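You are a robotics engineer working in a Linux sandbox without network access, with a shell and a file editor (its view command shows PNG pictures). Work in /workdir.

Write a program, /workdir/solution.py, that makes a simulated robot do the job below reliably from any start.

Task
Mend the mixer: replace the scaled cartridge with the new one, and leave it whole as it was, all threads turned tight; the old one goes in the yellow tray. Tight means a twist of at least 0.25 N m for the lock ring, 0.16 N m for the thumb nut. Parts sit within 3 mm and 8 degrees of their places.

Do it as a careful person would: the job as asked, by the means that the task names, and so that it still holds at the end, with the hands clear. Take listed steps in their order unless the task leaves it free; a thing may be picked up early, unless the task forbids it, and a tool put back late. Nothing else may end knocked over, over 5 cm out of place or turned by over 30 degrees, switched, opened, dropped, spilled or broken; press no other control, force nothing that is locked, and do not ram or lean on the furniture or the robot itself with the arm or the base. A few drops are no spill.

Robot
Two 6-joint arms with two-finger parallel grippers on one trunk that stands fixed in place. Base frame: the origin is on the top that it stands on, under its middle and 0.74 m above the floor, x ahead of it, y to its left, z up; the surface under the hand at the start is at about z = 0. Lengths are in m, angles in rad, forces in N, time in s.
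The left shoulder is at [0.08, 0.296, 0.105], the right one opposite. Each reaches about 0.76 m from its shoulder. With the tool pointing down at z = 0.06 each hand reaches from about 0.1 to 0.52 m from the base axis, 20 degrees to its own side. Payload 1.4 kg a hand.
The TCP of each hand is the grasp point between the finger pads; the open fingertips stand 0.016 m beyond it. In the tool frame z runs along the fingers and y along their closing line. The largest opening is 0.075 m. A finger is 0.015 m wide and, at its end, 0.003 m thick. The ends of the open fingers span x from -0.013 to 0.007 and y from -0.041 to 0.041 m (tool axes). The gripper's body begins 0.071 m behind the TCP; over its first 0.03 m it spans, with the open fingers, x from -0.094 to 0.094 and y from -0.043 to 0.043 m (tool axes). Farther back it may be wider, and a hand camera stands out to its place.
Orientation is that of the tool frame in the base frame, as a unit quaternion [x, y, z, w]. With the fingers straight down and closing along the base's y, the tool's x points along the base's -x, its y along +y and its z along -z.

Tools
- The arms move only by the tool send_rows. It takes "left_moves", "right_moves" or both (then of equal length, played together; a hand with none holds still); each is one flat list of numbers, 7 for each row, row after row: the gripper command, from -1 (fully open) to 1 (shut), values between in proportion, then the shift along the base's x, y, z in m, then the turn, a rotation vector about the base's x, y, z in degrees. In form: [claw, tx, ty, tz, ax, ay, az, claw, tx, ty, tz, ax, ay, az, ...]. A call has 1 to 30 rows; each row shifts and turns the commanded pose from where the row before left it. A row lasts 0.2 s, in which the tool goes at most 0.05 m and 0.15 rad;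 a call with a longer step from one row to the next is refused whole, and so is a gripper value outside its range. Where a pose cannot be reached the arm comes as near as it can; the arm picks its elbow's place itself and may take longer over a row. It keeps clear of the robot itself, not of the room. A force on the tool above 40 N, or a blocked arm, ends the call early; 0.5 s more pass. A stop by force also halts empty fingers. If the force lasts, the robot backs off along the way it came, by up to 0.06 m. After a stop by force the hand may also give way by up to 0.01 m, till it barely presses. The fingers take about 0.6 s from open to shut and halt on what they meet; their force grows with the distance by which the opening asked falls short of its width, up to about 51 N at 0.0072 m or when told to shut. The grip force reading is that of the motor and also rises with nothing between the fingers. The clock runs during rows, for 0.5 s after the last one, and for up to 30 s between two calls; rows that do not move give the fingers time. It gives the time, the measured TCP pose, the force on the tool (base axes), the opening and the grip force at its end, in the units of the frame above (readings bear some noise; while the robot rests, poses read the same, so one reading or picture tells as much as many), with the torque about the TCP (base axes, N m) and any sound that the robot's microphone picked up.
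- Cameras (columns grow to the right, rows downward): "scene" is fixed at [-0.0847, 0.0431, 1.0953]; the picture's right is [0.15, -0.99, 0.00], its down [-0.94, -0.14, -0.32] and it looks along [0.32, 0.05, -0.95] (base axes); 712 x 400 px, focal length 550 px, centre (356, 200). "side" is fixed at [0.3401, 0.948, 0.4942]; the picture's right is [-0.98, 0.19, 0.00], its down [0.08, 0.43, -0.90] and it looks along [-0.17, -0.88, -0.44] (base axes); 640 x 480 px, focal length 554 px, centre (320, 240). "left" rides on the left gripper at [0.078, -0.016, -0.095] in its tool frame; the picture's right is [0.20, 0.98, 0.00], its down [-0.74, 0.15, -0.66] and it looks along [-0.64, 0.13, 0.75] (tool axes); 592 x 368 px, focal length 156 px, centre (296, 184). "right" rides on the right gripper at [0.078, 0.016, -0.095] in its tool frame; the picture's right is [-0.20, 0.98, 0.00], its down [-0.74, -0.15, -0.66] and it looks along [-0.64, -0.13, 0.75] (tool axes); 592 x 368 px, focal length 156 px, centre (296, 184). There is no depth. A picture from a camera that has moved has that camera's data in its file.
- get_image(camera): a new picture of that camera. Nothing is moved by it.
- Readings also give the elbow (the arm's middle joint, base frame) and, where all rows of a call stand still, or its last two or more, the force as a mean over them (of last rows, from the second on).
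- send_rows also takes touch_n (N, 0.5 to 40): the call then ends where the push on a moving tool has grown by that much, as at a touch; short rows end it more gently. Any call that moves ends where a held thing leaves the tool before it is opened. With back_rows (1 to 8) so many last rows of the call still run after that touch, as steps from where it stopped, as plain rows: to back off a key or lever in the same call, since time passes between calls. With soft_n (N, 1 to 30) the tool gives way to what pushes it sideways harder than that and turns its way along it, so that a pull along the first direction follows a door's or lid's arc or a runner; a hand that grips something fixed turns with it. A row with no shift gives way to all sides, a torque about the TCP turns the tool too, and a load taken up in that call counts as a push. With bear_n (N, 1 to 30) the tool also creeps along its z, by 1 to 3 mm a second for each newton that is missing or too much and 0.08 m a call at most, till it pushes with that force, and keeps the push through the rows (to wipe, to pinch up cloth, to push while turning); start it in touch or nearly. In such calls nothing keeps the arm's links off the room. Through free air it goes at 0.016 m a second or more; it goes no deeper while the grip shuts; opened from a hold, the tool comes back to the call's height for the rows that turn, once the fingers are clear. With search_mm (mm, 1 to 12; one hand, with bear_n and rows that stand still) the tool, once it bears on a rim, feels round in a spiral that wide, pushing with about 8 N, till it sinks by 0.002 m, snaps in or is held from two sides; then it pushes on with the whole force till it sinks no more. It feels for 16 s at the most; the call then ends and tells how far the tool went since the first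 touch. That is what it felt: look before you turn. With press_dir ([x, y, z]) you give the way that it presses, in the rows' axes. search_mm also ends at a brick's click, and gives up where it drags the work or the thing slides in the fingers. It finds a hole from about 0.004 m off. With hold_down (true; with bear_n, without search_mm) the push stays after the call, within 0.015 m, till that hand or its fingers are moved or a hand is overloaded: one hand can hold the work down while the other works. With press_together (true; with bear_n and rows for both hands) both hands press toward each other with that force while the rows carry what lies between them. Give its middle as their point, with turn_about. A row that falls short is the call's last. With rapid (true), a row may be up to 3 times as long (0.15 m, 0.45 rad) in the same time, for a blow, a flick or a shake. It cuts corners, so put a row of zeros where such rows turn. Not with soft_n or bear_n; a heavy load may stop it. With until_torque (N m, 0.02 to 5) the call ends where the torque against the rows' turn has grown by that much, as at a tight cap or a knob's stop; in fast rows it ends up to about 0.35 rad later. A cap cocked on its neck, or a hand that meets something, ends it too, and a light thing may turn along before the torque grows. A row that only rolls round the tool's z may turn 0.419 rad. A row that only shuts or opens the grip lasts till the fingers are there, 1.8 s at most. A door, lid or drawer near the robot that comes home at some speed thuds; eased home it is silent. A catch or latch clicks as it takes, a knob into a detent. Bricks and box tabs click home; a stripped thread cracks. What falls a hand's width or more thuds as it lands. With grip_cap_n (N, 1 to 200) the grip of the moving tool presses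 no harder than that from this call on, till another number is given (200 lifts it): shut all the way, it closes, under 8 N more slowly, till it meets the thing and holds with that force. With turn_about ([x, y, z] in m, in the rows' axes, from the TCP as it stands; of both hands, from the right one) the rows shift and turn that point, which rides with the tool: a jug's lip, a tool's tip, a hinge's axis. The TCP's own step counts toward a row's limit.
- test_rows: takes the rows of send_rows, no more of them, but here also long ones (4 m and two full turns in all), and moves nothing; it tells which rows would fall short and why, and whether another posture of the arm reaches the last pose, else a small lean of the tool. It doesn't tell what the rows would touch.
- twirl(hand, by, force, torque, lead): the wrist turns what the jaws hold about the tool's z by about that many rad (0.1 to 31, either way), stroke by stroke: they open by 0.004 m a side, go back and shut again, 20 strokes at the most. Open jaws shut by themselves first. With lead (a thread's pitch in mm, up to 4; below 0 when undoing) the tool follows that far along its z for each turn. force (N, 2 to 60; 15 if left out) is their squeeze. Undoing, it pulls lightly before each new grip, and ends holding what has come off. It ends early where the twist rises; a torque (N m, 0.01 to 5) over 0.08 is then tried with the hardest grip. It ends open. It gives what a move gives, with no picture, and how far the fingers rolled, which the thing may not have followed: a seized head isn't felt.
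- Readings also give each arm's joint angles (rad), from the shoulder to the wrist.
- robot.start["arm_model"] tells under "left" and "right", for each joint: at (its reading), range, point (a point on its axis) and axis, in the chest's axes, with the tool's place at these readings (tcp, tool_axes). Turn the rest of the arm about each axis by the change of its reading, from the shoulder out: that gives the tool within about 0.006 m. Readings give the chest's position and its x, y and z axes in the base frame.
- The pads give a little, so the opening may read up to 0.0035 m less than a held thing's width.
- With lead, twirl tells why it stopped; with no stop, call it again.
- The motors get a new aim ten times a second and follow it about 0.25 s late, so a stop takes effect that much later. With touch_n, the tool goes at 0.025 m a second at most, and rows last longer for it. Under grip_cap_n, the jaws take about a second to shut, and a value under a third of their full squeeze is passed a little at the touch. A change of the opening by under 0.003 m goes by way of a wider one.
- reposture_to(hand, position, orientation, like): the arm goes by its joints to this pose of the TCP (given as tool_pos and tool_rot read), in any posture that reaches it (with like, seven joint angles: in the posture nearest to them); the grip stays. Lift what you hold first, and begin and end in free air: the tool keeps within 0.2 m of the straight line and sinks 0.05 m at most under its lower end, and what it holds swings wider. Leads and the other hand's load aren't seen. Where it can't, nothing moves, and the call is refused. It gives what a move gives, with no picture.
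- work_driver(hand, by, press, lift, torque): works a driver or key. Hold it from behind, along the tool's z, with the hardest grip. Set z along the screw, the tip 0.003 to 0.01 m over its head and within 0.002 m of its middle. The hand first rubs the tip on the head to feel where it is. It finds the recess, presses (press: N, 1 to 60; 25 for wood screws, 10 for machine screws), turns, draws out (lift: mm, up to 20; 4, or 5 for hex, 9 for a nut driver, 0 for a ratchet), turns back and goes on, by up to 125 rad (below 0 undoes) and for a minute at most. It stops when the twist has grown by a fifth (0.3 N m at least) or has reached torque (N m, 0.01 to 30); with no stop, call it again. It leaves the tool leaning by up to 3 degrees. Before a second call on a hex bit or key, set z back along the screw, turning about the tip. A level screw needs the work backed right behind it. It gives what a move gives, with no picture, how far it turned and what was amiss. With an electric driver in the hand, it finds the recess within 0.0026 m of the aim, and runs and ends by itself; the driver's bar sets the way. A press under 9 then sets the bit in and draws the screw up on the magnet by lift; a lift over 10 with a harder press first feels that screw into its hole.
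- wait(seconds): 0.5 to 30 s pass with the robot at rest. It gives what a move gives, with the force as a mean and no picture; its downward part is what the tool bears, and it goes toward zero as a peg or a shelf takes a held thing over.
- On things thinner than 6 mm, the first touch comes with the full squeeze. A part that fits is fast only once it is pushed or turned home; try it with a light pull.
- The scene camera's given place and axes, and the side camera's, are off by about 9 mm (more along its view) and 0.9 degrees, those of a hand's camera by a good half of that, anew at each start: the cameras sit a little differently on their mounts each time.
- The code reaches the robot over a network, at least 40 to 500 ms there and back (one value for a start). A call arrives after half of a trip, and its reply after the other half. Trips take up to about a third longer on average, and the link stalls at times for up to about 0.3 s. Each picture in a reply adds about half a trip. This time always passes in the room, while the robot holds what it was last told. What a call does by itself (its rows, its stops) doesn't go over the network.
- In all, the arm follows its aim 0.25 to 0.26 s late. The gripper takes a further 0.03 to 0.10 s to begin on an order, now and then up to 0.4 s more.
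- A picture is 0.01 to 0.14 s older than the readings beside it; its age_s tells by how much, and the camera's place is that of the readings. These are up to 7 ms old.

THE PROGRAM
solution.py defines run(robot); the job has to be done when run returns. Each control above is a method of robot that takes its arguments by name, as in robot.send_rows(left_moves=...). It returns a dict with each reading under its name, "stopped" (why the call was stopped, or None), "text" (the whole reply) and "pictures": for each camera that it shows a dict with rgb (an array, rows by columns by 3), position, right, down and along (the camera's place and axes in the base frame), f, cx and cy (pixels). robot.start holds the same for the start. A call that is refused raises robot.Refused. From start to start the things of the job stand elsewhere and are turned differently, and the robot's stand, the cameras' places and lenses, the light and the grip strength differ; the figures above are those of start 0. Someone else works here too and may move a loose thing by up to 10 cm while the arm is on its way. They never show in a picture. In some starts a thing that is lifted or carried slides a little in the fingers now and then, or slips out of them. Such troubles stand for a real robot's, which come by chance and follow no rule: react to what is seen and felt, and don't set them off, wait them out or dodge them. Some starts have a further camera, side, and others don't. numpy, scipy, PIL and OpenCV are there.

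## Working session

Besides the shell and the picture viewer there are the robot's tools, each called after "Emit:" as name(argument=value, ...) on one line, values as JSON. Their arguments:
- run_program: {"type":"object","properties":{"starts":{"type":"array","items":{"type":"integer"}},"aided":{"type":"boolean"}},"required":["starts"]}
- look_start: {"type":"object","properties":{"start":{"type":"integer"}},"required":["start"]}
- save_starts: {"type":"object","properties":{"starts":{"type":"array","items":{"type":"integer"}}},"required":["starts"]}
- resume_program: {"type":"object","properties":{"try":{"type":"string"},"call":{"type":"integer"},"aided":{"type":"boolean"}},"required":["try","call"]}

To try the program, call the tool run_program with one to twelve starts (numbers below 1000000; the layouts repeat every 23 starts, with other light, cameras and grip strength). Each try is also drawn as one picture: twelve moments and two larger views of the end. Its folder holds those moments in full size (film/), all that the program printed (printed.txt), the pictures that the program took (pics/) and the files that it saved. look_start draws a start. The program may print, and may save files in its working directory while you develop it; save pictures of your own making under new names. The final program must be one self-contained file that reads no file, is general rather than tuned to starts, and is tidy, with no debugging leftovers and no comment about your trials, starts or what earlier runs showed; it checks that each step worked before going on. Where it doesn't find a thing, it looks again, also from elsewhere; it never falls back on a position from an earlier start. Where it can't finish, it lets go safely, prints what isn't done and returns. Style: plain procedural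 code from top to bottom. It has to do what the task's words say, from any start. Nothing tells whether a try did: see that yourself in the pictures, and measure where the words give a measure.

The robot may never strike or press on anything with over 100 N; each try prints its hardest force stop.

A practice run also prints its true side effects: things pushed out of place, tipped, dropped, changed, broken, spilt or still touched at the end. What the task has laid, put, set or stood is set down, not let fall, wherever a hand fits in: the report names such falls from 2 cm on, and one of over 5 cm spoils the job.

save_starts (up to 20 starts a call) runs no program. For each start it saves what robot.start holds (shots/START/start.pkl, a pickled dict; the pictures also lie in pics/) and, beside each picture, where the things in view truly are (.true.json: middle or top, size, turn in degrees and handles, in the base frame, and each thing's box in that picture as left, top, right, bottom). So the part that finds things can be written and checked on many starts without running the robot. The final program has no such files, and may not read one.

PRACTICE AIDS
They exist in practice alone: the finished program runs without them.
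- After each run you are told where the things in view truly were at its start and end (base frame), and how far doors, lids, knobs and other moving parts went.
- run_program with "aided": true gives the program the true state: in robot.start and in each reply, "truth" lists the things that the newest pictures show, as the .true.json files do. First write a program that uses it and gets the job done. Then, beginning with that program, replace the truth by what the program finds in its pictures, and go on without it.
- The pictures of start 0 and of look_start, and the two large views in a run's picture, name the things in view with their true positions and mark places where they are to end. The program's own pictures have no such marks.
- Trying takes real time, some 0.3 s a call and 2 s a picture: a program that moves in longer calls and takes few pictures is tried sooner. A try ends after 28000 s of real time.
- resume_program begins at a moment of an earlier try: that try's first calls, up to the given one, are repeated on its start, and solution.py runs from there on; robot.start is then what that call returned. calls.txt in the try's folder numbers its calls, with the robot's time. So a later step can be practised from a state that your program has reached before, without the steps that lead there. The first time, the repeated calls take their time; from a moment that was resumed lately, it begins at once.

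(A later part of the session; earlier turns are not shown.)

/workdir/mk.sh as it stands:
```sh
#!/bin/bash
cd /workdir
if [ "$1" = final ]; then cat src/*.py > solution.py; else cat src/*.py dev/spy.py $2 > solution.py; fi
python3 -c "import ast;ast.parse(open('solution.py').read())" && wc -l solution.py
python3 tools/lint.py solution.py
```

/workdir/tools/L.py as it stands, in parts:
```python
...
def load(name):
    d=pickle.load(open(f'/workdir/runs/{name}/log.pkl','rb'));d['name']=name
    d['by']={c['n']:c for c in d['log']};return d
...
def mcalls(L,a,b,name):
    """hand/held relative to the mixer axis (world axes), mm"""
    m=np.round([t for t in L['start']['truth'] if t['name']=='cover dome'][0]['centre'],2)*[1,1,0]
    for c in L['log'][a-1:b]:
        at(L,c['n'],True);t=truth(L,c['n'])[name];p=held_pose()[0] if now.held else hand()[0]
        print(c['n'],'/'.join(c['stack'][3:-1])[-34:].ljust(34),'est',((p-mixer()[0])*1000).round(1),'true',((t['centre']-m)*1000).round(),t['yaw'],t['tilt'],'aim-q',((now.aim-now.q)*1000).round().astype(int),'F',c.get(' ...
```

```bash
cd /workdir && cat tools/L.py; cat tools/ins.py
```

```text
"""exec(open('tools/L.py').read()); L=load('024_start6'); pic=at(L,n) restores state before call n"""
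import glob,pickle,copy,sys,os
for _f in sorted(glob.glob('/workdir/src/*.py')):exec(open(_f).read())
np.set_printoptions(precision=4,suppress=True,linewidth=200)
def load(name):
    d=pickle.load(open(f'/workdir/runs/{name}/log.pkl','rb'));d['name']=name
    d['by']={c['n']:c for c in d['log']};return d
def truth(L,n):
    T={t['name']:t for t in L['start'].get('truth',[])}
    for c in L['log'][:n]:
        for t in c.get('truth',[]):T[t['name']]=t
    return T
def raw(c):return cv2.imdecode(np.frombuffer(c['picture']['rgb'],np.uint8),1)
def picture_of(c):
    p=c['picture'];return SimpleNamespace(rgb=balanced(raw(c)),f=p['f'],centre=np.array([p['cx'],p['cy']])-.5)
def at(L,n,after=False):
    global take_picture
    c=L['by'][n]
    st,parts=copy.deepcopy((L['by'][n+1]['before'] if n+1 in L['by'] else L['end']) if after else c['before'])
    by={p.name:p for p in PARTS}
    if isinstance(parts,dict):
        for name,(k,place) in parts.items():by[name].form,by[name].place=by[name].forms[k],place
        st['fitted']=[by[n_] for n_ in st['fitted']]
        st['held']=st['held'] and SimpleNamespace(**dict(st['held'],part=by[st['held']['part']]))
    else:
        for p in parts:by[p.name].place=p.place;by[p.name].form=by[p.name].forms[0]
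        st['fitted']=[by[p.name] for p in st['fitted']]
        if st.get('held'):st['held'].part=by[st['held'].part.name]
        st['tray']=None;st['tray_lean']=LEAN
    vars(now).clear();vars(now).update(st)
    rd=[d for d in L['log'][:n-(not after)] if 'left_tool_pos' in d]
    now.reading=rd[-1] if rd else L['start']
    if 'picture' in c:
        pic=picture_of(c);take_picture=lambda:pic;return pic
def pics(L,*words):return [c['n'] for c in L['log'] if 'picture' in c and all(w in c['stack'] for w in words)]
def draw(c,shapes=(),view=None,zoom=2,crop=None,text=''):
    im=cv2.resize(raw(c)[...,::-1],None,fx=zoom,fy=zoom,interpolation=cv2.INTER_CUBIC)
    for k,sh in enumerate(shapes):
        for piece in sh:
            px=(project(view,in_front(view,piece))+.5)*zoom-.5
            if len(px):cv2.polylines(im,[cv2.convexHull(np.round(px*16).astype(np.int32))],True,[(0,0,255),(255,0,255),(0,255,255),(255,255,0)][k%4],1,cv2.LINE_AA,4)
    if crop:x,y,w,h=[int(v*zoom) for v in crop];x=max(0,x);y=max(0,y);im=im[y:y+h,x:x+w]
    im=im.copy();cv2.putText(im,f"{c['n']} {text}",(4,16),0,.5,(255,255,255),1);return im
def mont(ims,cols,path):
    h=max(i.shape[0] for i in ims);w=max(i.shape[1] for i in ims);rows=-(-len(ims)//cols);o=np.zeros((rows*h,cols*w,3),np.uint8)
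    for k,i in enumerate(ims):o[k//cols*h:k//cols*h+i.shape[0],k%cols*w:k%cols*w+i.shape[1]]=i
    cv2.imwrite(path,o)
def calls(L,a,b):
    for c in L['log'][a-1:b]:
        at(L,c['n'],True);T={t['name']:(t.get('centre'),t.get('yaw'),t.get('tilt')) for t in c.get('truth',[])}
        print(c['n'],'/'.join(c['stack'][2:-1])[-50:],c['call'][:4],len(c['kw'].get('left_moves',[]))//7,(hand()[0]*1000).round(1),'w',c.get('left_gripper_width'),c.get('left_gripper_force'),'F',c.get('left_ft_force'),c.get('left_ft_torque'),c.get('stopped') or '',[l for l in c['text'].split('\n') if 'heard' in l],*[T.get(k) for k in WATCH])
WATCH=[]
def mcalls(L,a,b,name):
    """hand/held relative to the mixer axis (world axes), mm"""
    m=np.round([t for t in L['start']['truth'] if t['name']=='cover dome'][0]['centre'],2)*[1,1,0]
    for c in L['log'][a-1:b]:
        at(L,c['n'],True);t=truth(L,c['n'])[name];p=held_pose()[0] if now.held else hand()[0]
        print(c['n'],'/'.join(c['stack'][3:-1])[-34:].ljust(34),'est',((p-mixer()[0])*1000).round(1),'true',((t['centre']-m)*1000).round(),t['yaw'],t['tilt'],'aim-q',((now.aim-now.q)*1000).round().astype(int),'F',c.get('left_ft_force'),c.get('left_ft_torque',[0,0,''])[2],[l for l in c['text'].split('\n') if 'heard' in l] or '')
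exec(open('/workdir/tools/L.py').read())
NM={"old cartridge": "scaled cartridge", "handle": "mixer handle"}
CEN={"new cartridge": [-.00135, 0, .043], "lock ring": [0, 0, .008], "limit collar": [0, 0, .0045],"cover dome": [0, 0, .0165], "handle": [-.032, 0, .01], "thumb nut": [0, 0, .008]}
want=sys.argv[1].split(',')
for name in sorted(os.path.basename(os.path.dirname(p)) for a in sys.argv[2:] for p in glob.glob(f'/workdir/runs/{a}*/log.pkl')):
    L=load(name);log=L['log'];m=np.round([t for t in L['start']['truth'] if t['name']=='cover dome'][0]['centre'],2)*[1,1,0]
    for i,c in enumerate(log[:-1]):
        if 'lower_into_place' in c['stack'] and 'press_down' in c['stack'] and 'is_seated' not in c['stack'] and 'press_down' not in log[i-1]['stack']:
            pn=c['before'][0]['held']['part']
            if not any(w in pn for w in want):continue
            j=i
            while 'press_down' in log[j+1]['stack'] and 'is_seated' not in log[j+1]['stack']:j+=1
            out=[]
            for k in range(i-1,j+1):
                at(L,log[k]['n'],True)
                if not now.held:break
                t=truth(L,log[k]['n'])[NM.get(pn,pn)];R=spin(heading(hand()[1]));p,ax=held_pose()
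                tr=np.array(t['centre'])-spin(deg(t['yaw']+90))@CEN[pn]-m
                out.append('%s/%s'%(((p-mixer()[0])@R*1000).round(1).tolist(),(tr@R*1000).round(1).tolist()))
            print(name[4:],pn[:6],log[i]['n'],'OK ' if log[j]['n'] and held_pose()[0][2]<rest_height(now.held.part)+.003 else 'no ',' '.join(out[:1]+out[1:][-2:]).replace(', ',','))
```

```bash
cd /workdir && python3 - <<'E'
exec(open('tools/L.py').read())
L=load('030_start22')
mcalls(L,358,372,'lock ring');print();mcalls(L,392,421,'lock ring');print();mcalls(L,531,545,'lock ring')
E
python3 tools/ins.py ring 028 030 | cut -c1-200
```

```text
358 wer_into_place/centre/nudge/settle est [ -0.    1.2 170. ] true [  0.   2. 179.] -56.0 6 aim-q [  10   79  145 -120   11   13] F [-2.1, 4.1, -6.0] 0.05 
359 /put_on/lower_into_place/go/follow est [  1.3  -0.3 119.3] true [  2.  -1. 128.] -56.0 1 aim-q [  5  11  13 -10   8   7] F [0.6, 0.3, 2.3] 0.02 
360 _on/lower_into_place/centre/locate est [  2.2  -1.6 120.5] true [  2.  -1. 128.] -56.0 1 aim-q [  5  11  13 -10   8   7] F None  
361 wer_into_place/centre/nudge/settle est [  0.6  -0.7 118.9] true [  1.   0. 127.] -56.0 1 aim-q [ 4 13  9 17 -9 -9] F [0.8, -0.3, 1.7] 0.06 
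362 _on/lower_into_place/centre/locate est [  0.6   0.2 118.7] true [  1.   1. 126.] -56.0 0 aim-q [  6  12  37 -36  -9  -9] F None  
363 er_into_place/press_down/go/follow est [  0.5  -0.1 111.7] true [  1.   0. 120.] -56.0 0 aim-q [  6 -19  42 -42  10 -10] F [1.4, -0.4, 1.9] 0.06 
364 er_into_place/press_down/go/follow est [  1.    0.  105.3] true [  1.   0. 113.] -56.0 0 aim-q [  7 -17  40 -38   9  11] F [4.6, -3.6, 2.7] 0.05 
365 er_into_place/press_down/go/follow est [  0.3  -0.2 104. ] true [  1.   0. 112.] -56.0 1 aim-q [  5  12  47 -49   9  10] F [5.3, -3.3, 5.9] -0.04 
366 ace/is_seated/press_down/go/follow est [  0.8  -0.5 103.1] true [  1.   0. 111.] -56.0 2 aim-q [0 0 0 0 0 0] F [2.8, -1.7, 11.7] -0.01 
367 _into_place/is_seated/relax/settle est [  0.8  -0.  109.9] true [  1.   0. 111.] -56.0 2 aim-q [   22    33   -33    30  -452 -2774] F [0.8, 0.1, 2.4] 0.0 
368 lace/is_seated/takes_thread/follow est [  0.4   1.8 106.7] true [  0.  -1. 108.] 145.0 2 aim-q [0 0 0 0 0 0] F [-2.8, 4.2, -4.3] 0.09 
369 s_seated/takes_thread/relax/settle est [  0.9   2.1 106.7] true [  0.  -1. 108.] 144.0 2 aim-q [  2   1 -62  54   1   7] F [-1.2, 0.5, 0.2] -0.02 
370 d/takes_thread/comes_off/go/follow est [  1.    2.5 111.2] true [  0.   0. 119.] 144.0 2 aim-q [  3  14 -76  66   0   8] F [-1.8, 3.5, -3.2] -0.05 
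371 /put_on/lower_into_place/go/follow est [ -0.2   3.6 123.8] true [ -2.   1. 132.] 144.0 2 aim-q [  -4    3    9  -26  446 2772] F [-3.8, 5.0, -4.8] -0.02 
372 /put_on/lower_into_place/go/follow est [ -3.6  -0.7 116.6] true [ -4.  -1. 125.] -57.0 3 aim-q [  1   8 -25  13  12  21] F [-4.3, 5.0, -4.8] -0.08 

392 wer_into_place/centre/nudge/settle est [  1.5  -0.4 118.6] true [  1.   0. 126.] -56.0 2 aim-q [ -6 -16  12  14  -7   6] F [2.6, -4.8, 1.5] -0.11 
393 _on/lower_into_place/centre/locate est [  0.6  -0.1 118.2] true [  1.   1. 126.] -56.0 3 aim-q [ -6 -16  12  14  -7   6] F None  
394 wer_into_place/centre/nudge/settle est [ -0.6   1.1 117.7] true [  0.   1. 126.] -56.0 3 aim-q [ -8 -18  41 -47  10   9] F [-1.4, 0.3, -3.3] -0.03 
395 er_into_place/press_down/go/follow est [  1.8  -0.4 111. ] true [  2.   0. 119.] -56.0 2 aim-q [ -7 -17  40 -37   9   8] F [2.9, -4.6, 2.5] -0.02 
396 er_into_place/press_down/go/follow est [  1.9  -0.6 104.5] true [  2.   0. 113.] -56.0 2 aim-q [ -7 -18  41 -37   9 -10] F [2.9, -4.1, 1.7] -0.08 
397 er_into_place/press_down/go/follow est [  1.3  -0.3 103.1] true [  2.   0. 111.] -56.0 2 aim-q [ -8  12  47 -49   9 -10] F [1.9, -3.1, 5.8] 0.07 
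398 ace/is_seated/press_down/go/follow est [  0.9  -0.2 102.5] true [  1.   0. 111.] -56.0 3 aim-q [0 0 0 0 0 0] F [1.2, -2.7, 10.9] 0.06 
399 _into_place/is_seated/relax/settle est [  0.5  -0.4 109.3] true [  1.   0. 111.] -56.0 3 aim-q [   24    29   -29    29  -450 -2773] F [0.0, 0.1, 1.5] -0.01 
400 lace/is_seated/takes_thread/follow est [ -0.6   0.7 106.2] true [  0.   0. 108.] 145.0 3 aim-q [0 0 0 0 0 0] F [-3.3, 4.9, -4.6] 0.05 
401 s_seated/takes_thread/relax/settle est [ -0.1   0.9 106.2] true [  0.   0. 108.] 144.0 3 aim-q [  2  -1 -62  54   0   6] F [-0.6, 0.0, -0.2] -0.06 
402 d/takes_thread/comes_off/go/follow est [ -0.7   1.5 111.1] true [ -1.   0. 119.] 144.0 3 aim-q [  1  14 -76  66  -1   6] F [-1.9, 2.5, -4.6] -0.05 
403 /put_on/lower_into_place/go/follow est [ -1.4   2.5 123. ] true [ -1.   1. 131.] 144.0 3 aim-q [ -21   -1   10  -25  454 2775] F [-2.8, 4.0, -5.1] -0.08 
404 /put_on/lower_into_place/go/follow est [ -1.9   2.7 117.7] true [ -2.   3. 126.] -57.0 3 aim-q [ -2  15 -27  16  11  24] F [-4.2, 3.3, -4.0] -0.07 
405 _on/lower_into_place/centre/locate est [ -1.5   2.6 118. ] true [ -2.   3. 126.] -57.0 3 aim-q [ -2  15 -27  16  11  24] F None  
406 wer_into_place/centre/nudge/settle est [ -2.6   2.1 118.1] true [ -2.   3. 126.] -56.0 3 aim-q [  3   9 -20   6  11   8] F [-3.4, 4.8, -4.8] -0.05 
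407 _on/lower_into_place/centre/locate est [ -1.7   2.7 118.1] true [ -2.   3. 126.] -56.0 3 aim-q [  3   9 -20   6  11   8] F None  
408 wer_into_place/centre/nudge/settle est [ -1.1   1.6 118.4] true [ -1.   3. 126.] -56.0 3 aim-q [  5 -17 -18 -14   8   7] F [-0.3, 1.4, -3.8] -0.02 
409 _on/lower_into_place/centre/locate est [ -1.    2.3 118.5] true [ -1.   3. 126.] -56.0 3 aim-q [  5 -17 -18 -14   8   7] F None  
410 wer_into_place/centre/nudge/settle est [  0.4   0.9 119. ] true [  0.   1. 126.] -56.0 3 aim-q [  7 -17  40 -34  10  10] F [2.4, 0.0, -1.3] -0.02 
411 er_into_place/press_down/go/follow est [ -0.1   1.5 111.5] true [  0.   2. 119.] -56.0 3 aim-q [  5 -18  41 -40 -11 -10] F [4.9, -3.8, 1.1] -0.06 
412 er_into_place/press_down/go/follow est [ -1.4   1.9 105.3] true [ -1.   2. 113.] -56.0 3 aim-q [  4 -17  40 -43  -9  11] F [4.1, -2.7, 3.1] 0.1 
413 er_into_place/press_down/go/follow est [ -1.3   1.4 104.6] true [ -1.   2. 113.] -56.0 3 aim-q [  4  -3  47 -49  -7   8] F [4.3, -1.7, 7.2] 0.01 
414 ace/is_seated/press_down/go/follow est [  0.    0.2 102.4] true [  0.   1. 110.] -56.0 3 aim-q [  3  22  36 -32 -11 -11] F [3.4, -1.1, 3.0] -0.07 
415 ace/is_seated/press_down/go/follow est [-0.3 -0.5 98.7] true [  0.   0. 107.] -56.0 3 aim-q [ -5  22  36 -31  -8  -9] F [1.2, -1.0, 8.5] 0.06 
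416 ace/is_seated/press_down/go/follow est [ 0.2 -0.2 98.6] true [  0.   0. 107.] -56.0 3 aim-q [0 0 0 0 0 0] F [2.0, -2.8, 11.6] 0.15 
417 _into_place/is_seated/relax/settle est [  0.4   0.4 105.4] true [  0.   0. 107.] -56.0 3 aim-q [   26    42   -42    40  -447 -2771] F [-1.0, 0.4, 1.3] -0.03 
418 lace/is_seated/takes_thread/follow est [  1.    1.2 105.7] true [  0.   0. 107.] 145.0 3 aim-q [0 0 0 0 0 0] F [-3.1, 3.6, -1.6] 0.06 
419 s_seated/takes_thread/relax/settle est [  1.3   1.5 105.7] true [  0.   0. 107.] 144.0 3 aim-q [  1   0 -62  54   0   6] F [0.2, 0.6, -0.2] -0.05 
420 d/takes_thread/comes_off/go/follow est [  0.4   2.6 110.8] true [ -1.   1. 119.] 144.0 3 aim-q [  0  14 -77  67  -2   4] F [-3.3, 3.7, -4.5] -0.05 
421 /put_on/lower_into_place/go/follow est [ -0.3   3.6 124.2] true [ -2.   1. 132.] 144.0 3 aim-q [ -16   19   -5  -21  450 2768] F [-4.3, 4.4, -4.9] 0.0 

531 _on/lower_into_place/centre/locate est [  1.8  -2.3 120.4] true [  1.  -2. 129.] -59.0 1 aim-q [  2  13  10  -5 -10   6] F None  
532 wer_into_place/centre/nudge/settle est [  0.7  -0.2 119.1] true [ -1.  -1. 127.] -59.0 1 aim-q [-2 12 11 14 -8 -9] F [-0.2, 0.2, 2.5] 0.07 
533 _on/lower_into_place/centre/locate est [ -0.3  -0.3 119.1] true [ -1.   0. 127.] -59.0 1 aim-q [ -2  12  38 -38  12  -9] F None  
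534 er_into_place/press_down/go/follow est [  0.5   0.  112.1] true [ -1.  -1. 120.] -59.0 1 aim-q [  5 -16  39 -38   9  10] F [1.0, -1.1, 2.5] 0.05 
535 er_into_place/press_down/go/follow est [ -0.4  -0.4 106.6] true [  0.  -1. 115.] -59.0 1 aim-q [ -5  13  36 -37  10 -11] F [3.7, -2.8, 1.6] -0.04 
536 er_into_place/press_down/go/follow est [  0.9   0.7 100.4] true [  0.   0. 108.] -59.0 0 aim-q [  5  12  37 -38 -13  -9] F [0.3, -1.5, 2.1] 0.06 
537 er_into_place/press_down/go/follow est [ 0.1  0.3 97.7] true [  0.   0. 106.] -59.0 0 aim-q [ -5  11  37 -39 -12  12] F [2.8, -3.7, 8.7] 0.1 
538 er_into_place/press_down/go/follow est [ 0.4  0.4 97.6] true [  0.   0. 106.] -59.0 0 aim-q [ -4  12  46 -49 -12   9] F [3.7, -4.8, 11.3] 0.03 
539 ace/is_seated/press_down/go/follow est [ 0.9  0.6 97.4] true [  0.   0. 106.] -59.0 0 aim-q [0 0 0 0 0 0] F [3.3, -5.2, 13.2] 0.02 
540 _into_place/is_seated/relax/settle est [  0.2   0.4 104.4] true [  0.   0. 106.] -59.0 0 aim-q [   19    18   -17    13  -457 -2777] F [-0.3, -1.6, 1.4] 0.03 
541 lace/is_seated/takes_thread/follow est [  0.4   1.3 103.9] true [  0.   0. 105.] 142.0 0 aim-q [0 0 0 0 0 0] F [-3.5, 4.3, -3.7] 0.1 
542 s_seated/takes_thread/relax/settle est [  0.8   1.7 103.8] true [  0.   0. 105.] 142.0 0 aim-q [  2   0 -61  54   0   7] F [-0.1, -0.8, -0.6] -0.03 
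543 d/takes_thread/comes_off/go/follow est [ -0.3   2.9 104.5] true [  0.   0. 105.] 142.0 0 aim-q [ -5 -25  25 -32 -10   6] F [-4.8, 5.5, -14.5] 0.0 
544 d/takes_thread/comes_off/go/follow est [  1.2   2.4 104. ] true [  0.   0. 105.] 142.0 0 aim-q [ -13    5  -10   -3  452 2767] F [6.0, -5.1, 4.3] -0.1 
545 st/put_on/screw_down/regrip/follow est [ -0.7  -0.9 103.2] true [  0.   0. 105.] 142.0 0 aim-q [ -6  11 -18  13  12  15] F [-4.0, 3.9, -3.8] -0.03 
start11 lock r 358 no  [0.2,0.5,118.2]/[1.6,1.3,117.0] [-0.1,1.8,106.0]/[1.1,3.4,104.0] [-0.0,1.9,105.0]/[1.1,3.4,104.0]
start12 lock r 737 no  [-0.2,1.5,116.8]/[-1.1,3.0,116.0] [-0.2,1.6,103.6]/[-0.5,2.2,104.0] [-0.1,1.5,103.1]/[-0.5,2.2,104.0]
start2 lock r 364 no  [-0.9,1.1,118.2]/[0.3,2.2,118.0] [-0.6,2.3,104.6]/[0.9,3.5,104.0] [-0.5,2.4,103.8]/[0.9,3.5,104.0]
start20 lock r 398 no  [0.4,0.1,119.1]/[-0.6,0.8,119.0] [-0.1,0.9,104.9]/[-1.2,1.6,104.0] [-0.2,0.7,104.5]/[-1.2,1.6,104.0]
start4 lock r 433 OK  [-0.9,0.4,118.1]/[-1.3,0.6,118.0] [0.2,0.3,97.8]/[0.0,0.0,98.0] [-0.1,0.1,97.4]/[0.0,0.0,98.0]
start9 lock r 354 no  [-0.4,0.2,117.9]/[-1.4,0.1,118.0] [0.3,2.5,104.0]/[-1.9,2.3,104.0] [-0.8,2.2,103.8]/[-1.9,2.3,104.0]
start10 lock r 412 OK  [-0.2,0.5,118.8]/[-0.6,0.8,119.0] [0.3,-0.9,97.8]/[0.0,0.0,98.0] [0.4,-1.0,97.7]/[0.0,0.0,98.0]
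start13 lock r 350 OK  [0.1,-0.1,119.2]/[0.8,0.6,118.0] [-0.5,-1.1,99.5]/[0.0,0.0,98.0] [-0.8,-1.1,99.1]/[0.0,0.0,98.0]
start15 lock r 380 OK  [-0.1,0.0,117.5]/[0.0,0.0,117.0] [-0.4,-0.3,98.2]/[0.0,0.0,98.0] [1.1,-0.3,97.8]/[0.0,0.0,98.0]
start16 lock r 349 no  [0.1,-1.1,118.7]/[1.4,-0.1,118.0] [0.0,1.1,104.6]/[0.9,2.0,104.0] [-0.4,1.0,103.0]/[0.9,2.0,104.0]
start16 lock r 365 OK  [-2.9,-0.0,118.2]/[-1.4,0.1,118.0] [-1.3,-0.9,98.1]/[0.0,0.0,98.0] [-1.6,-0.9,97.6]/[0.0,0.0,98.0]
start17 lock r 384 OK  [0.2,0.1,119.1]/[-0.6,0.8,119.0] [1.7,-0.0,98.5]/[0.0,0.0,98.0] [1.0,-0.3,98.0]/[0.0,0.0,98.0]
start18 lock r 360 OK  [0.1,-0.1,118.0]/[0.0,0.0,118.0] [0.9,-0.5,99.7]/[0.0,0.0,99.0] [0.3,-0.9,98.1]/[0.0,0.0,98.0]
start19 lock r 358 no  [0.2,0.3,118.3]/[-1.4,0.2,118.0] [0.2,0.8,104.3]/[-1.2,1.6,104.0] [0.4,0.6,103.9]/[-1.2,1.6,104.0]
start19 lock r 374 no  [-1.6,0.9,118.0]/[-4.2,0.6,118.0] [-2.0,1.2,104.2]/[-3.4,1.2,104.0] [-1.6,1.2,103.8]/[-3.4,1.2,104.0]
start19 lock r 390 OK  [0.5,0.1,118.7]/[-1.4,0.2,119.0] [1.0,-0.2,97.6]/[0.0,0.0,98.0] [1.2,-0.5,97.1]/[0.0,0.0,98.0]
start21 lock r 359 OK  [-0.6,0.0,119.1]/[-0.9,0.5,119.0] [0.6,-0.4,98.1]/[0.0,0.0,98.0] [0.1,-0.6,97.7]/[0.0,0.0,98.0]
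start22 lock r 363 no  [0.6,-0.1,118.7]/[1.4,0.3,118.0] [0.8,-0.5,105.3]/[0.8,-0.5,105.0] [0.2,-0.3,104.0]/[0.8,-0.5,104.0]
start22 lock r 379 no  [-2.9,-0.3,118.5]/[-2.2,0.3,118.0] [-2.6,-1.0,105.6]/[-2.8,-0.6,105.0] [-2.0,-1.6,104.7]/[-2.8,-0.6,105.0]
start22 lock r 395 no  [0.1,1.3,117.7]/[0.5,0.8,118.0] [1.2,-1.5,104.5]/[1.7,-1.1,105.0] [0.9,-1.0,103.1]/[1.7,-1.1,103.0]
start22 lock r 411 no  [0.8,0.5,119.0]/[0.5,0.8,118.0] [-0.1,2.4,105.3]/[0.2,2.2,105.0] [-0.3,1.9,104.6]/[0.3,2.2,105.0]
start22 lock r 429 no  [-0.5,-2.2,118.5]/[-0.2,-2.2,118.0] [0.1,-2.8,105.1]/[-0.3,-2.2,105.0] [-0.4,-3.0,105.0]/[-0.3,-2.2,105.0]
start22 lock r 445 no  [-3.5,0.1,118.4]/[-3.1,0.8,118.0] [-3.0,0.0,105.4]/[-3.1,0.8,105.0] [-3.4,-0.2,105.2]/[-3.1,0.8,105.0]
start22 lock r 461 no  [2.1,1.3,118.2]/[2.5,2.0,118.0] [3.0,-0.2,105.0]/[2.8,0.6,105.0] [2.9,-0.5,103.2]/[3.6,0.0,103.0]
start22 lock r 534 OK  [-0.4,-0.1,119.1]/[-0.8,0.5,119.0] [0.3,0.2,97.7]/[0.0,0.0,98.0] [0.6,0.1,97.6]/[0.0,0.0,98.0]
start5 lock r 342 no  [0.2,0.2,117.6]/[-2.1,0.7,118.0] [-0.4,1.2,103.9]/[-2.8,1.4,104.0] [0.5,1.4,103.1]/[-1.4,1.4,104.0]
start5 lock r 358 no  [-1.7,-0.6,119.5]/[-5.0,0.6,119.0] [-2.8,-0.7,103.5]/[-3.5,0.7,104.0] [-1.3,-0.1,102.5]/[-3.5,0.7,103.0]
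start5 lock r 375 OK  [2.4,-0.5,118.2]/[-0.7,0.7,118.0] [2.9,0.2,96.4]/[0.0,0.0,98.0] [1.2,-0.2,96.3]/[0.0,0.0,98.0]
start7 lock r 391 no  [0.6,-0.1,118.8]/[-0.6,0.8,115.0] [-0.0,0.6,108.4]/[-1.1,1.7,105.0] [0.1,0.6,108.1]/[-1.1,1.7,104.0]
start7 lock r 402 no  [-1.5,0.6,118.4]/[-2.8,0.6,115.0] [-1.5,0.4,108.5]/[-2.5,1.9,105.0] [-1.4,0.5,108.1]/[-2.5,1.9,105.0]
start7 lock r 411 no  [1.5,0.1,119.0]/[0.8,0.6,115.0] [1.3,-0.7,102.1]/[0.0,0.0,98.0] [0.7,-0.9,101.5]/[0.0,0.0,98.0]
```

```bash
cd /workdir && ./mk.sh final
```

```text
1483 solution.py
undefined: [] unused: []
```

Emit:
run_program(starts=[101,202,303,404,505,606,707,808,909,1010,1111,1212])

```text
start 101: the program ran to its end; ended at 677 s after 358 calls; force stops 0; side effects: none; picture: runs/031_start101/film.png
truly, at the start (base frame, m): new cartridge middle [0.15, 0.11, 0.043], turned 139.0 degrees; mixer handle middle [0.308, 0.15, 0.136], turned -90.0 degrees; cover dome middle [0.34, 0.15, 0.109], turned -90.0 degrees; thumb nut middle [0.34, 0.15, 0.154], turned -90.0 degrees; yellow tray top [0.263, -0.071, 0.004], turned -100.0 degrees; leaflet middle [0.506, 0.518, 0.133], turned -88.0 degrees; scrap tray middle [0.263, -0.071, 0.013], turned -100.0 degrees
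truly, at the end (base frame, m): new cartridge middle [0.338, 0.15, 0.113], turned -89.0 degrees; limit collar middle [0.116, 0.622, 0.005], turned 19.0 degrees; mixer handle middle [0.012, 0.57, 0.007], turned 9.0 degrees; lock ring middle [0.047, 0.477, 0.008], turned -30.0 degrees; cover dome middle [0.3, 0.574, 0.017], turned -13.0 degrees; thumb nut middle [0.181, 0.558, 0.008], turned 34.0 degrees; scaled cartridge middle [0.264, -0.073, 0.047], turned -122.0 degrees; yellow tray top [0.263, -0.071, 0.004], turned -100.0 degrees; leaflet middle [0.506, 0.518, 0.133], turned -88.0 degrees; scrap tray middle [0.263, -0.071, 0.013], turned -100.0 degrees
Stopped: the arm cannot get to [0.05 0.47 0.06].
Not done: put on the lock ring, put on the limit collar, put on the cover dome, put on the handle, put on the thumb nut, straighten the handle

start 202: the program ran to its end; ended at 1255 s after 696 calls; force stops 0; side effects: none; picture: runs/031_start202/film.png
truly, at the start (base frame, m): new cartridge middle [0.229, 0.058, 0.043], turned 152.0 degrees; mixer handle middle [0.308, 0.15, 0.136], turned -90.0 degrees; cover dome middle [0.34, 0.15, 0.109], turned -90.0 degrees; thumb nut middle [0.34, 0.15, 0.154], turned -90.0 degrees; yellow tray top [0.338, -0.129, 0.004], turned -96.0 degrees; scrap tray middle [0.338, -0.129, 0.013], turned -96.0 degrees; leaflet middle [0.608, 0.369, 0.133], turned -106.0 degrees
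truly, at the end (base frame, m): new cartridge middle [0.339, 0.15, 0.113], turned -89.0 degrees; mixer handle middle [0.309, 0.15, 0.136], turned -90.0 degrees; cover dome middle [0.34, 0.15, 0.109], turned -87.0 degrees; thumb nut middle [0.34, 0.15, 0.154], turned -18.0 degrees; scaled cartridge middle [0.339, -0.133, 0.047], turned -119.0 degrees; yellow tray top [0.338, -0.129, 0.004], turned -96.0 degrees; scrap tray middle [0.338, -0.129, 0.013], turned -96.0 degrees
The mixer is mended.

start 303: the program ran to its end; ended at 1624 s after 906 calls; force stops 0; side effects: none; picture: runs/031_start303/film.png
truly, at the start (base frame, m): new cartridge middle [0.268, 0.161, 0.043], turned 77.0 degrees; mixer handle middle [0.309, 0.256, 0.136], turned -103.0 degrees; cover dome middle [0.34, 0.25, 0.109], turned -90.0 degrees; thumb nut middle [0.34, 0.25, 0.154], turned -93.0 degrees; yellow tray top [0.274, 0.046, 0.004], turned -85.0 degrees; scrap tray middle [0.274, 0.046, 0.013], turned -85.0 degrees; leaflet middle [0.643, 0.561, 0.133], turned -96.0 degrees
truly, at the end (base frame, m): new cartridge middle [0.339, 0.25, 0.113], turned -87.0 degrees; mixer handle middle [0.309, 0.249, 0.136], turned -88.0 degrees; cover dome middle [0.34, 0.25, 0.109], turned -87.0 degrees; thumb nut middle [0.34, 0.25, 0.154], turned -14.0 degrees; scaled cartridge middle [0.274, 0.043, 0.047], turned -130.0 degrees; yellow tray top [0.274, 0.046, 0.004], turned -85.0 degrees
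Mishap: the new cartridge does not go into its place.
The mixer is mended.

start 404: the program ran to its end; ended at 1307 s after 711 calls; force stops 0; side effects: none; picture: runs/031_start404/film.png
truly, at the start (base frame, m): new cartridge middle [0.224, 0.08, 0.043], turned -60.0 degrees; mixer handle middle [0.308, 0.15, 0.136], turned -90.0 degrees; cover dome middle [0.34, 0.15, 0.109], turned -90.0 degrees; thumb nut middle [0.34, 0.15, 0.154], turned -90.0 degrees; yellow tray top [0.233, -0.097, 0.004], turned -88.0 degrees; scrap tray middle [0.233, -0.097, 0.013], turned -88.0 degrees; leaflet middle [0.495, 0.545, 0.133], turned -92.0 degrees
truly, at the end (base frame, m): new cartridge middle [0.338, 0.15, 0.113], turned -88.0 degrees; mixer handle middle [0.308, 0.149, 0.136], turned -88.0 degrees; cover dome middle [0.34, 0.15, 0.109], turned -82.0 degrees; thumb nut middle [0.34, 0.15, 0.154], turned -17.0 degrees; scaled cartridge middle [0.236, -0.097, 0.047], turned -128.0 degrees; yellow tray top [0.233, -0.097, 0.004], turned -88.0 degrees; leaflet middle [0.495, 0.545, 0.133], turned -92.0 degrees; scrap tray middle [0.233, -0.097, 0.013], turned -88.0 degrees
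The mixer is mended.

start 505: the program ran to its end; ended at 1273 s after 702 calls; force stops 0; side effects: none; picture: runs/031_start505/film.png
truly, at the start (base frame, m): new cartridge middle [0.234, -0.081, 0.043], turned -74.0 degrees; mixer handle middle [0.208, 0.1, 0.136], turned -90.0 degrees; cover dome middle [0.24, 0.1, 0.109], turned -90.0 degrees; thumb nut middle [0.24, 0.1, 0.154], turned -90.0 degrees; yellow tray top [0.361, -0.145, 0.004], turned -54.0 degrees; scrap tray middle [0.361, -0.145, 0.013], turned -54.0 degrees; leaflet middle [0.408, 0.455, 0.133], turned -84.0 degrees
truly, at the end (base frame, m): new cartridge middle [0.239, 0.1, 0.113], turned -89.0 degrees; mixer handle middle [0.209, 0.099, 0.136], turned -89.0 degrees; cover dome middle [0.24, 0.1, 0.109], turned -87.0 degrees; thumb nut middle [0.24, 0.1, 0.154], turned -24.0 degrees; scaled cartridge middle [0.369, -0.158, 0.047], turned -101.0 degrees; yellow tray top [0.361, -0.145, 0.004], turned -54.0 degrees; leaflet middle [0.408, 0.455, 0.133], turned -84.0 degrees; scrap tray middle [0.361, -0.145, 0.013], turned -54.0 degrees
The mixer is mended.

start 606: the program ran to its end; ended at 1465 s after 738 calls; force stops 0; side effects: none; picture: runs/031_start606/film.png
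truly, at the start (base frame, m): new cartridge middle [0.303, -0.066, 0.043], turned 37.0 degrees; mixer handle middle [0.308, 0.2, 0.136], turned -90.0 degrees; cover dome middle [0.34, 0.2, 0.109], turned -90.0 degrees; thumb nut middle [0.34, 0.2, 0.154], turned -90.0 degrees; yellow tray top [0.226, 0.095, 0.004], turned 6.0 degrees; leaflet middle [0.559, 0.448, 0.133], turned -92.0 degrees; scrap tray middle [0.226, 0.095, 0.013], turned 6.0 degrees
truly, at the end (base frame, m): new cartridge middle [0.338, 0.2, 0.113], turned -87.0 degrees; mixer handle middle [0.308, 0.2, 0.136], turned -89.0 degrees; cover dome middle [0.34, 0.2, 0.109], turned -93.0 degrees; thumb nut middle [0.34, 0.2, 0.154], turned -20.0 degrees; scaled cartridge middle [0.227, 0.095, 0.047], turned -122.0 degrees; yellow tray top [0.227, 0.095, 0.004], turned 6.0 degrees; leaflet middle [0.559, 0.448, 0.133], turned -92.0 degrees
The mixer is mended.

start 707: the program ran to its end; ended at 1784 s after 887 calls; force stops 0; side effects: none; picture: runs/031_start707/film.png
truly, at the start (base frame, m): new cartridge middle [0.244, 0.122, 0.043], turned -11.0 degrees; mixer handle middle [0.308, 0.15, 0.136], turned -90.0 degrees; cover dome middle [0.34, 0.15, 0.109], turned -90.0 degrees; thumb nut middle [0.34, 0.15, 0.154], turned -90.0 degrees; yellow tray top [0.29, -0.178, 0.004], turned -92.0 degrees; scrap tray middle [0.29, -0.178, 0.013], turned -92.0 degrees; leaflet middle [0.631, 0.365, 0.133], turned -86.0 degrees
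truly, at the end (base frame, m): new cartridge middle [0.338, 0.149, 0.113], turned -89.0 degrees; limit collar middle [0.34, 0.149, 0.116], turned -93.0 degrees; mixer handle middle [0.018, 0.62, 0.007], turned 8.0 degrees; lock ring middle [0.34, 0.15, 0.101], turned -75.0 degrees; cover dome middle [0.205, 0.274, 0.025], turned 157.0 degrees; thumb nut middle [0.197, 0.549, 0.008], turned 32.0 degrees; scaled cartridge middle [0.3, -0.179, 0.047], turned -125.0 degrees; yellow tray top [0.29, -0.178, 0.004], turned -92.0 degrees; scrap tray middle [0.29, -0.178, 0.013], turned -92.0 degrees
Mishap: the cover dome slipped out of the fingers.
Mishap: the cover dome cannot be picked up.
Mishap: the cover dome cannot be picked up.
Mishap: the cover dome cannot be picked up.
Mishap: the cover dome cannot be picked up.
Mishap: the cover dome cannot be picked up.
Mishap: the cover dome cannot be picked up.
Mishap: the cover dome cannot be picked up.
Stopped: too many mishaps with the cover dome.
Not done: put on the cover dome, put on the handle, put on the thumb nut, straighten the handle

start 808: the program ran to its end; ended at 1344 s after 726 calls; force stops 0; side effects: none; picture: runs/031_start808/film.png
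truly, at the start (base frame, m): new cartridge middle [0.159, 0.041, 0.043], turned 97.0 degrees; mixer handle middle [0.258, 0.15, 0.136], turned -90.0 degrees; cover dome middle [0.29, 0.15, 0.109], turned -90.0 degrees; thumb nut middle [0.29, 0.15, 0.154], turned -90.0 degrees; yellow tray top [0.172, -0.124, 0.004], turned -125.0 degrees; leaflet middle [0.463, 0.473, 0.133], turned -89.0 degrees; scrap tray middle [0.172, -0.124, 0.013], turned -125.0 degrees
truly, at the end (base frame, m): new cartridge middle [0.289, 0.15, 0.113], turned -88.0 degrees; mixer handle middle [0.258, 0.149, 0.136], turned -89.0 degrees; cover dome middle [0.29, 0.15, 0.109], turned -93.0 degrees; thumb nut middle [0.29, 0.15, 0.154], turned -18.0 degrees; scaled cartridge middle [0.171, -0.129, 0.047], turned -132.0 degrees; yellow tray top [0.172, -0.124, 0.004], turned -125.0 degrees; leaflet middle [0.463, 0.473, 0.133], turned -89.0 degrees; scrap tray middle [0.172, -0.124, 0.013], turned -125.0 degrees
The mixer is mended.

start 909: the program ran to its end; ended at 1235 s after 712 calls; force stops 0; side effects: none; picture: runs/031_start909/film.png
truly, at the start (base frame, m): new cartridge middle [0.245, -0.127, 0.043], turned 129.0 degrees; mixer handle middle [0.308, 0.15, 0.136], turned -90.0 degrees; cover dome middle [0.34, 0.15, 0.109], turned -90.0 degrees; thumb nut middle [0.34, 0.15, 0.154], turned -90.0 degrees; yellow tray top [0.387, -0.093, 0.004], turned -106.0 degrees; leaflet middle [0.57, 0.364, 0.133], turned -94.0 degrees; scrap tray middle [0.387, -0.093, 0.013], turned -106.0 degrees
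truly, at the end (base frame, m): mixer handle middle [0.308, 0.15, 0.136], turned -91.0 degrees; cover dome middle [0.34, 0.15, 0.109], turned -93.0 degrees; thumb nut middle [0.34, 0.15, 0.154], turned -15.0 degrees; scaled cartridge middle [0.396, -0.096, 0.047], turned -111.0 degrees; yellow tray top [0.387, -0.093, 0.004], turned -106.0 degrees
The mixer is mended.

start 1010: the program ran to its end; ended at 1246 s after 694 calls; force stops 0; side effects: none; picture: runs/031_start1010/film.png
truly, at the start (base frame, m): new cartridge middle [0.2, -0.112, 0.043], turned -21.0 degrees; mixer handle middle [0.208, 0.1, 0.136], turned -90.0 degrees; cover dome middle [0.24, 0.1, 0.109], turned -90.0 degrees; thumb nut middle [0.24, 0.1, 0.154], turned -90.0 degrees; yellow tray top [0.367, -0.223, 0.004], turned -64.0 degrees; scrap tray middle [0.367, -0.223, 0.013], turned -64.0 degrees; leaflet middle [0.448, 0.475, 0.133], turned -88.0 degrees
truly, at the end (base frame, m): new cartridge middle [0.238, 0.1, 0.113], turned -90.0 degrees; mixer handle middle [0.209, 0.1, 0.136], turned -90.0 degrees; cover dome middle [0.24, 0.1, 0.109], turned -94.0 degrees; thumb nut middle [0.24, 0.1, 0.154], turned -18.0 degrees; scaled cartridge middle [0.35, -0.209, 0.047], turned -102.0 degrees; yellow tray top [0.367, -0.223, 0.004], turned -64.0 degrees; leaflet middle [0.448, 0.475, 0.133], turned -88.0 degrees; scrap tray middle [0.367, -0.223, 0.013], turned -64.0 degrees
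The mixer is mended.

start 1111: the program ran to its end; ended at 1177 s after 684 calls; force stops 0; side effects: none; picture: runs/031_start1111/film.png
truly, at the start (base frame, m): new cartridge middle [0.191, 0.152, 0.043], turned -133.0 degrees; mixer handle middle [0.258, 0.2, 0.136], turned -90.0 degrees; cover dome middle [0.29, 0.2, 0.109], turned -90.0 degrees; thumb nut middle [0.29, 0.2, 0.154], turned -90.0 degrees; yellow tray top [0.194, -0.118, 0.004], turned -104.0 degrees; leaflet middle [0.57, 0.496, 0.133], turned -104.0 degrees; scrap tray middle [0.194, -0.118, 0.013], turned -104.0 degrees
truly, at the end (base frame, m): new cartridge middle [0.288, 0.2, 0.113], turned -92.0 degrees; mixer handle middle [0.258, 0.201, 0.136], turned -92.0 degrees; cover dome middle [0.29, 0.2, 0.109], turned -92.0 degrees; thumb nut middle [0.29, 0.2, 0.154], turned -21.0 degrees; scaled cartridge middle [0.194, -0.118, 0.047], turned -139.0 degrees; yellow tray top [0.194, -0.118, 0.004], turned -104.0 degrees; scrap tray middle [0.194, -0.118, 0.013], turned -104.0 degrees; leaflet middle [0.57, 0.496, 0.133], turned -104.0 degrees
The mixer is mended.

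start 1212: the program ran to its end; ended at 1265 s after 705 calls; force stops 0; side effects: none; picture: runs/031_start1212/film.png
truly, at the start (base frame, m): new cartridge middle [0.225, 0.051, 0.043], turned 17.0 degrees; mixer handle middle [0.308, 0.15, 0.136], turned -90.0 degrees; cover dome middle [0.34, 0.15, 0.109], turned -90.0 degrees; thumb nut middle [0.34, 0.15, 0.154], turned -90.0 degrees; yellow tray top [0.245, -0.128, 0.004], turned 111.0 degrees; scrap tray middle [0.245, -0.128, 0.013], turned 111.0 degrees; leaflet middle [0.652, 0.427, 0.133], turned -90.0 degrees
truly, at the end (base frame, m): new cartridge middle [0.339, 0.15, 0.113], turned -87.0 degrees; mixer handle middle [0.309, 0.15, 0.136], turned -89.0 degrees; cover dome middle [0.34, 0.15, 0.109], turned -96.0 degrees; thumb nut middle [0.34, 0.15, 0.154], turned -22.0 degrees; scaled cartridge middle [0.247, -0.126, 0.047], turned -128.0 degrees; yellow tray top [0.245, -0.128, 0.004], turned 111.0 degrees; scrap tray middle [0.245, -0.128, 0.013], turned 111.0 degrees
The mixer is mended.
```

```bash
cd /workdir; ls runs/031_start101 runs/031_start101/pics | head -30; tail -25 runs/031_start101/calls.txt | cut -c1-300
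```

```text
runs/031_start101:
calls.txt
film
film.png
pics
printed.txt
solution.py

runs/031_start101/pics:
000_left.json
000_left.png
000_right.json
000_right.png
000_scene.json
000_scene.png
000_side.json
000_side.png
009_left.json
009_left.png
011_left.json
011_left.png
015_left.json
015_left.png
019_left.json
019_left.png
023_left.json
023_left.png
026_left.json
026_left.png
030_left.json
331 640.5 s get_image
332 641.6 s send_rows
333 642.5 s send_rows
334 643.5 s reposture_to
335 644.6 s send_rows
336 645.8 s send_rows
337 647.0 s send_rows
338 647.2 s get_image
339 649.1 s send_rows
340 650.6 s send_rows
341 654.2 s send_rows
342 655.3 s send_rows
343 657.2 s send_rows
344 658.2 s reposture_to
345 658.4 s get_image
346 661.9 s send_rows
347 662.8 s reposture_to
348 665.8 s send_rows
349 667.9 s send_rows
350 668.9 s reposture_to
351 669.8 s reposture_to
352 670.9 s send_rows
353 673.9 s send_rows
354 676.0 s send_rows
355 677.0 s reposture_to
```

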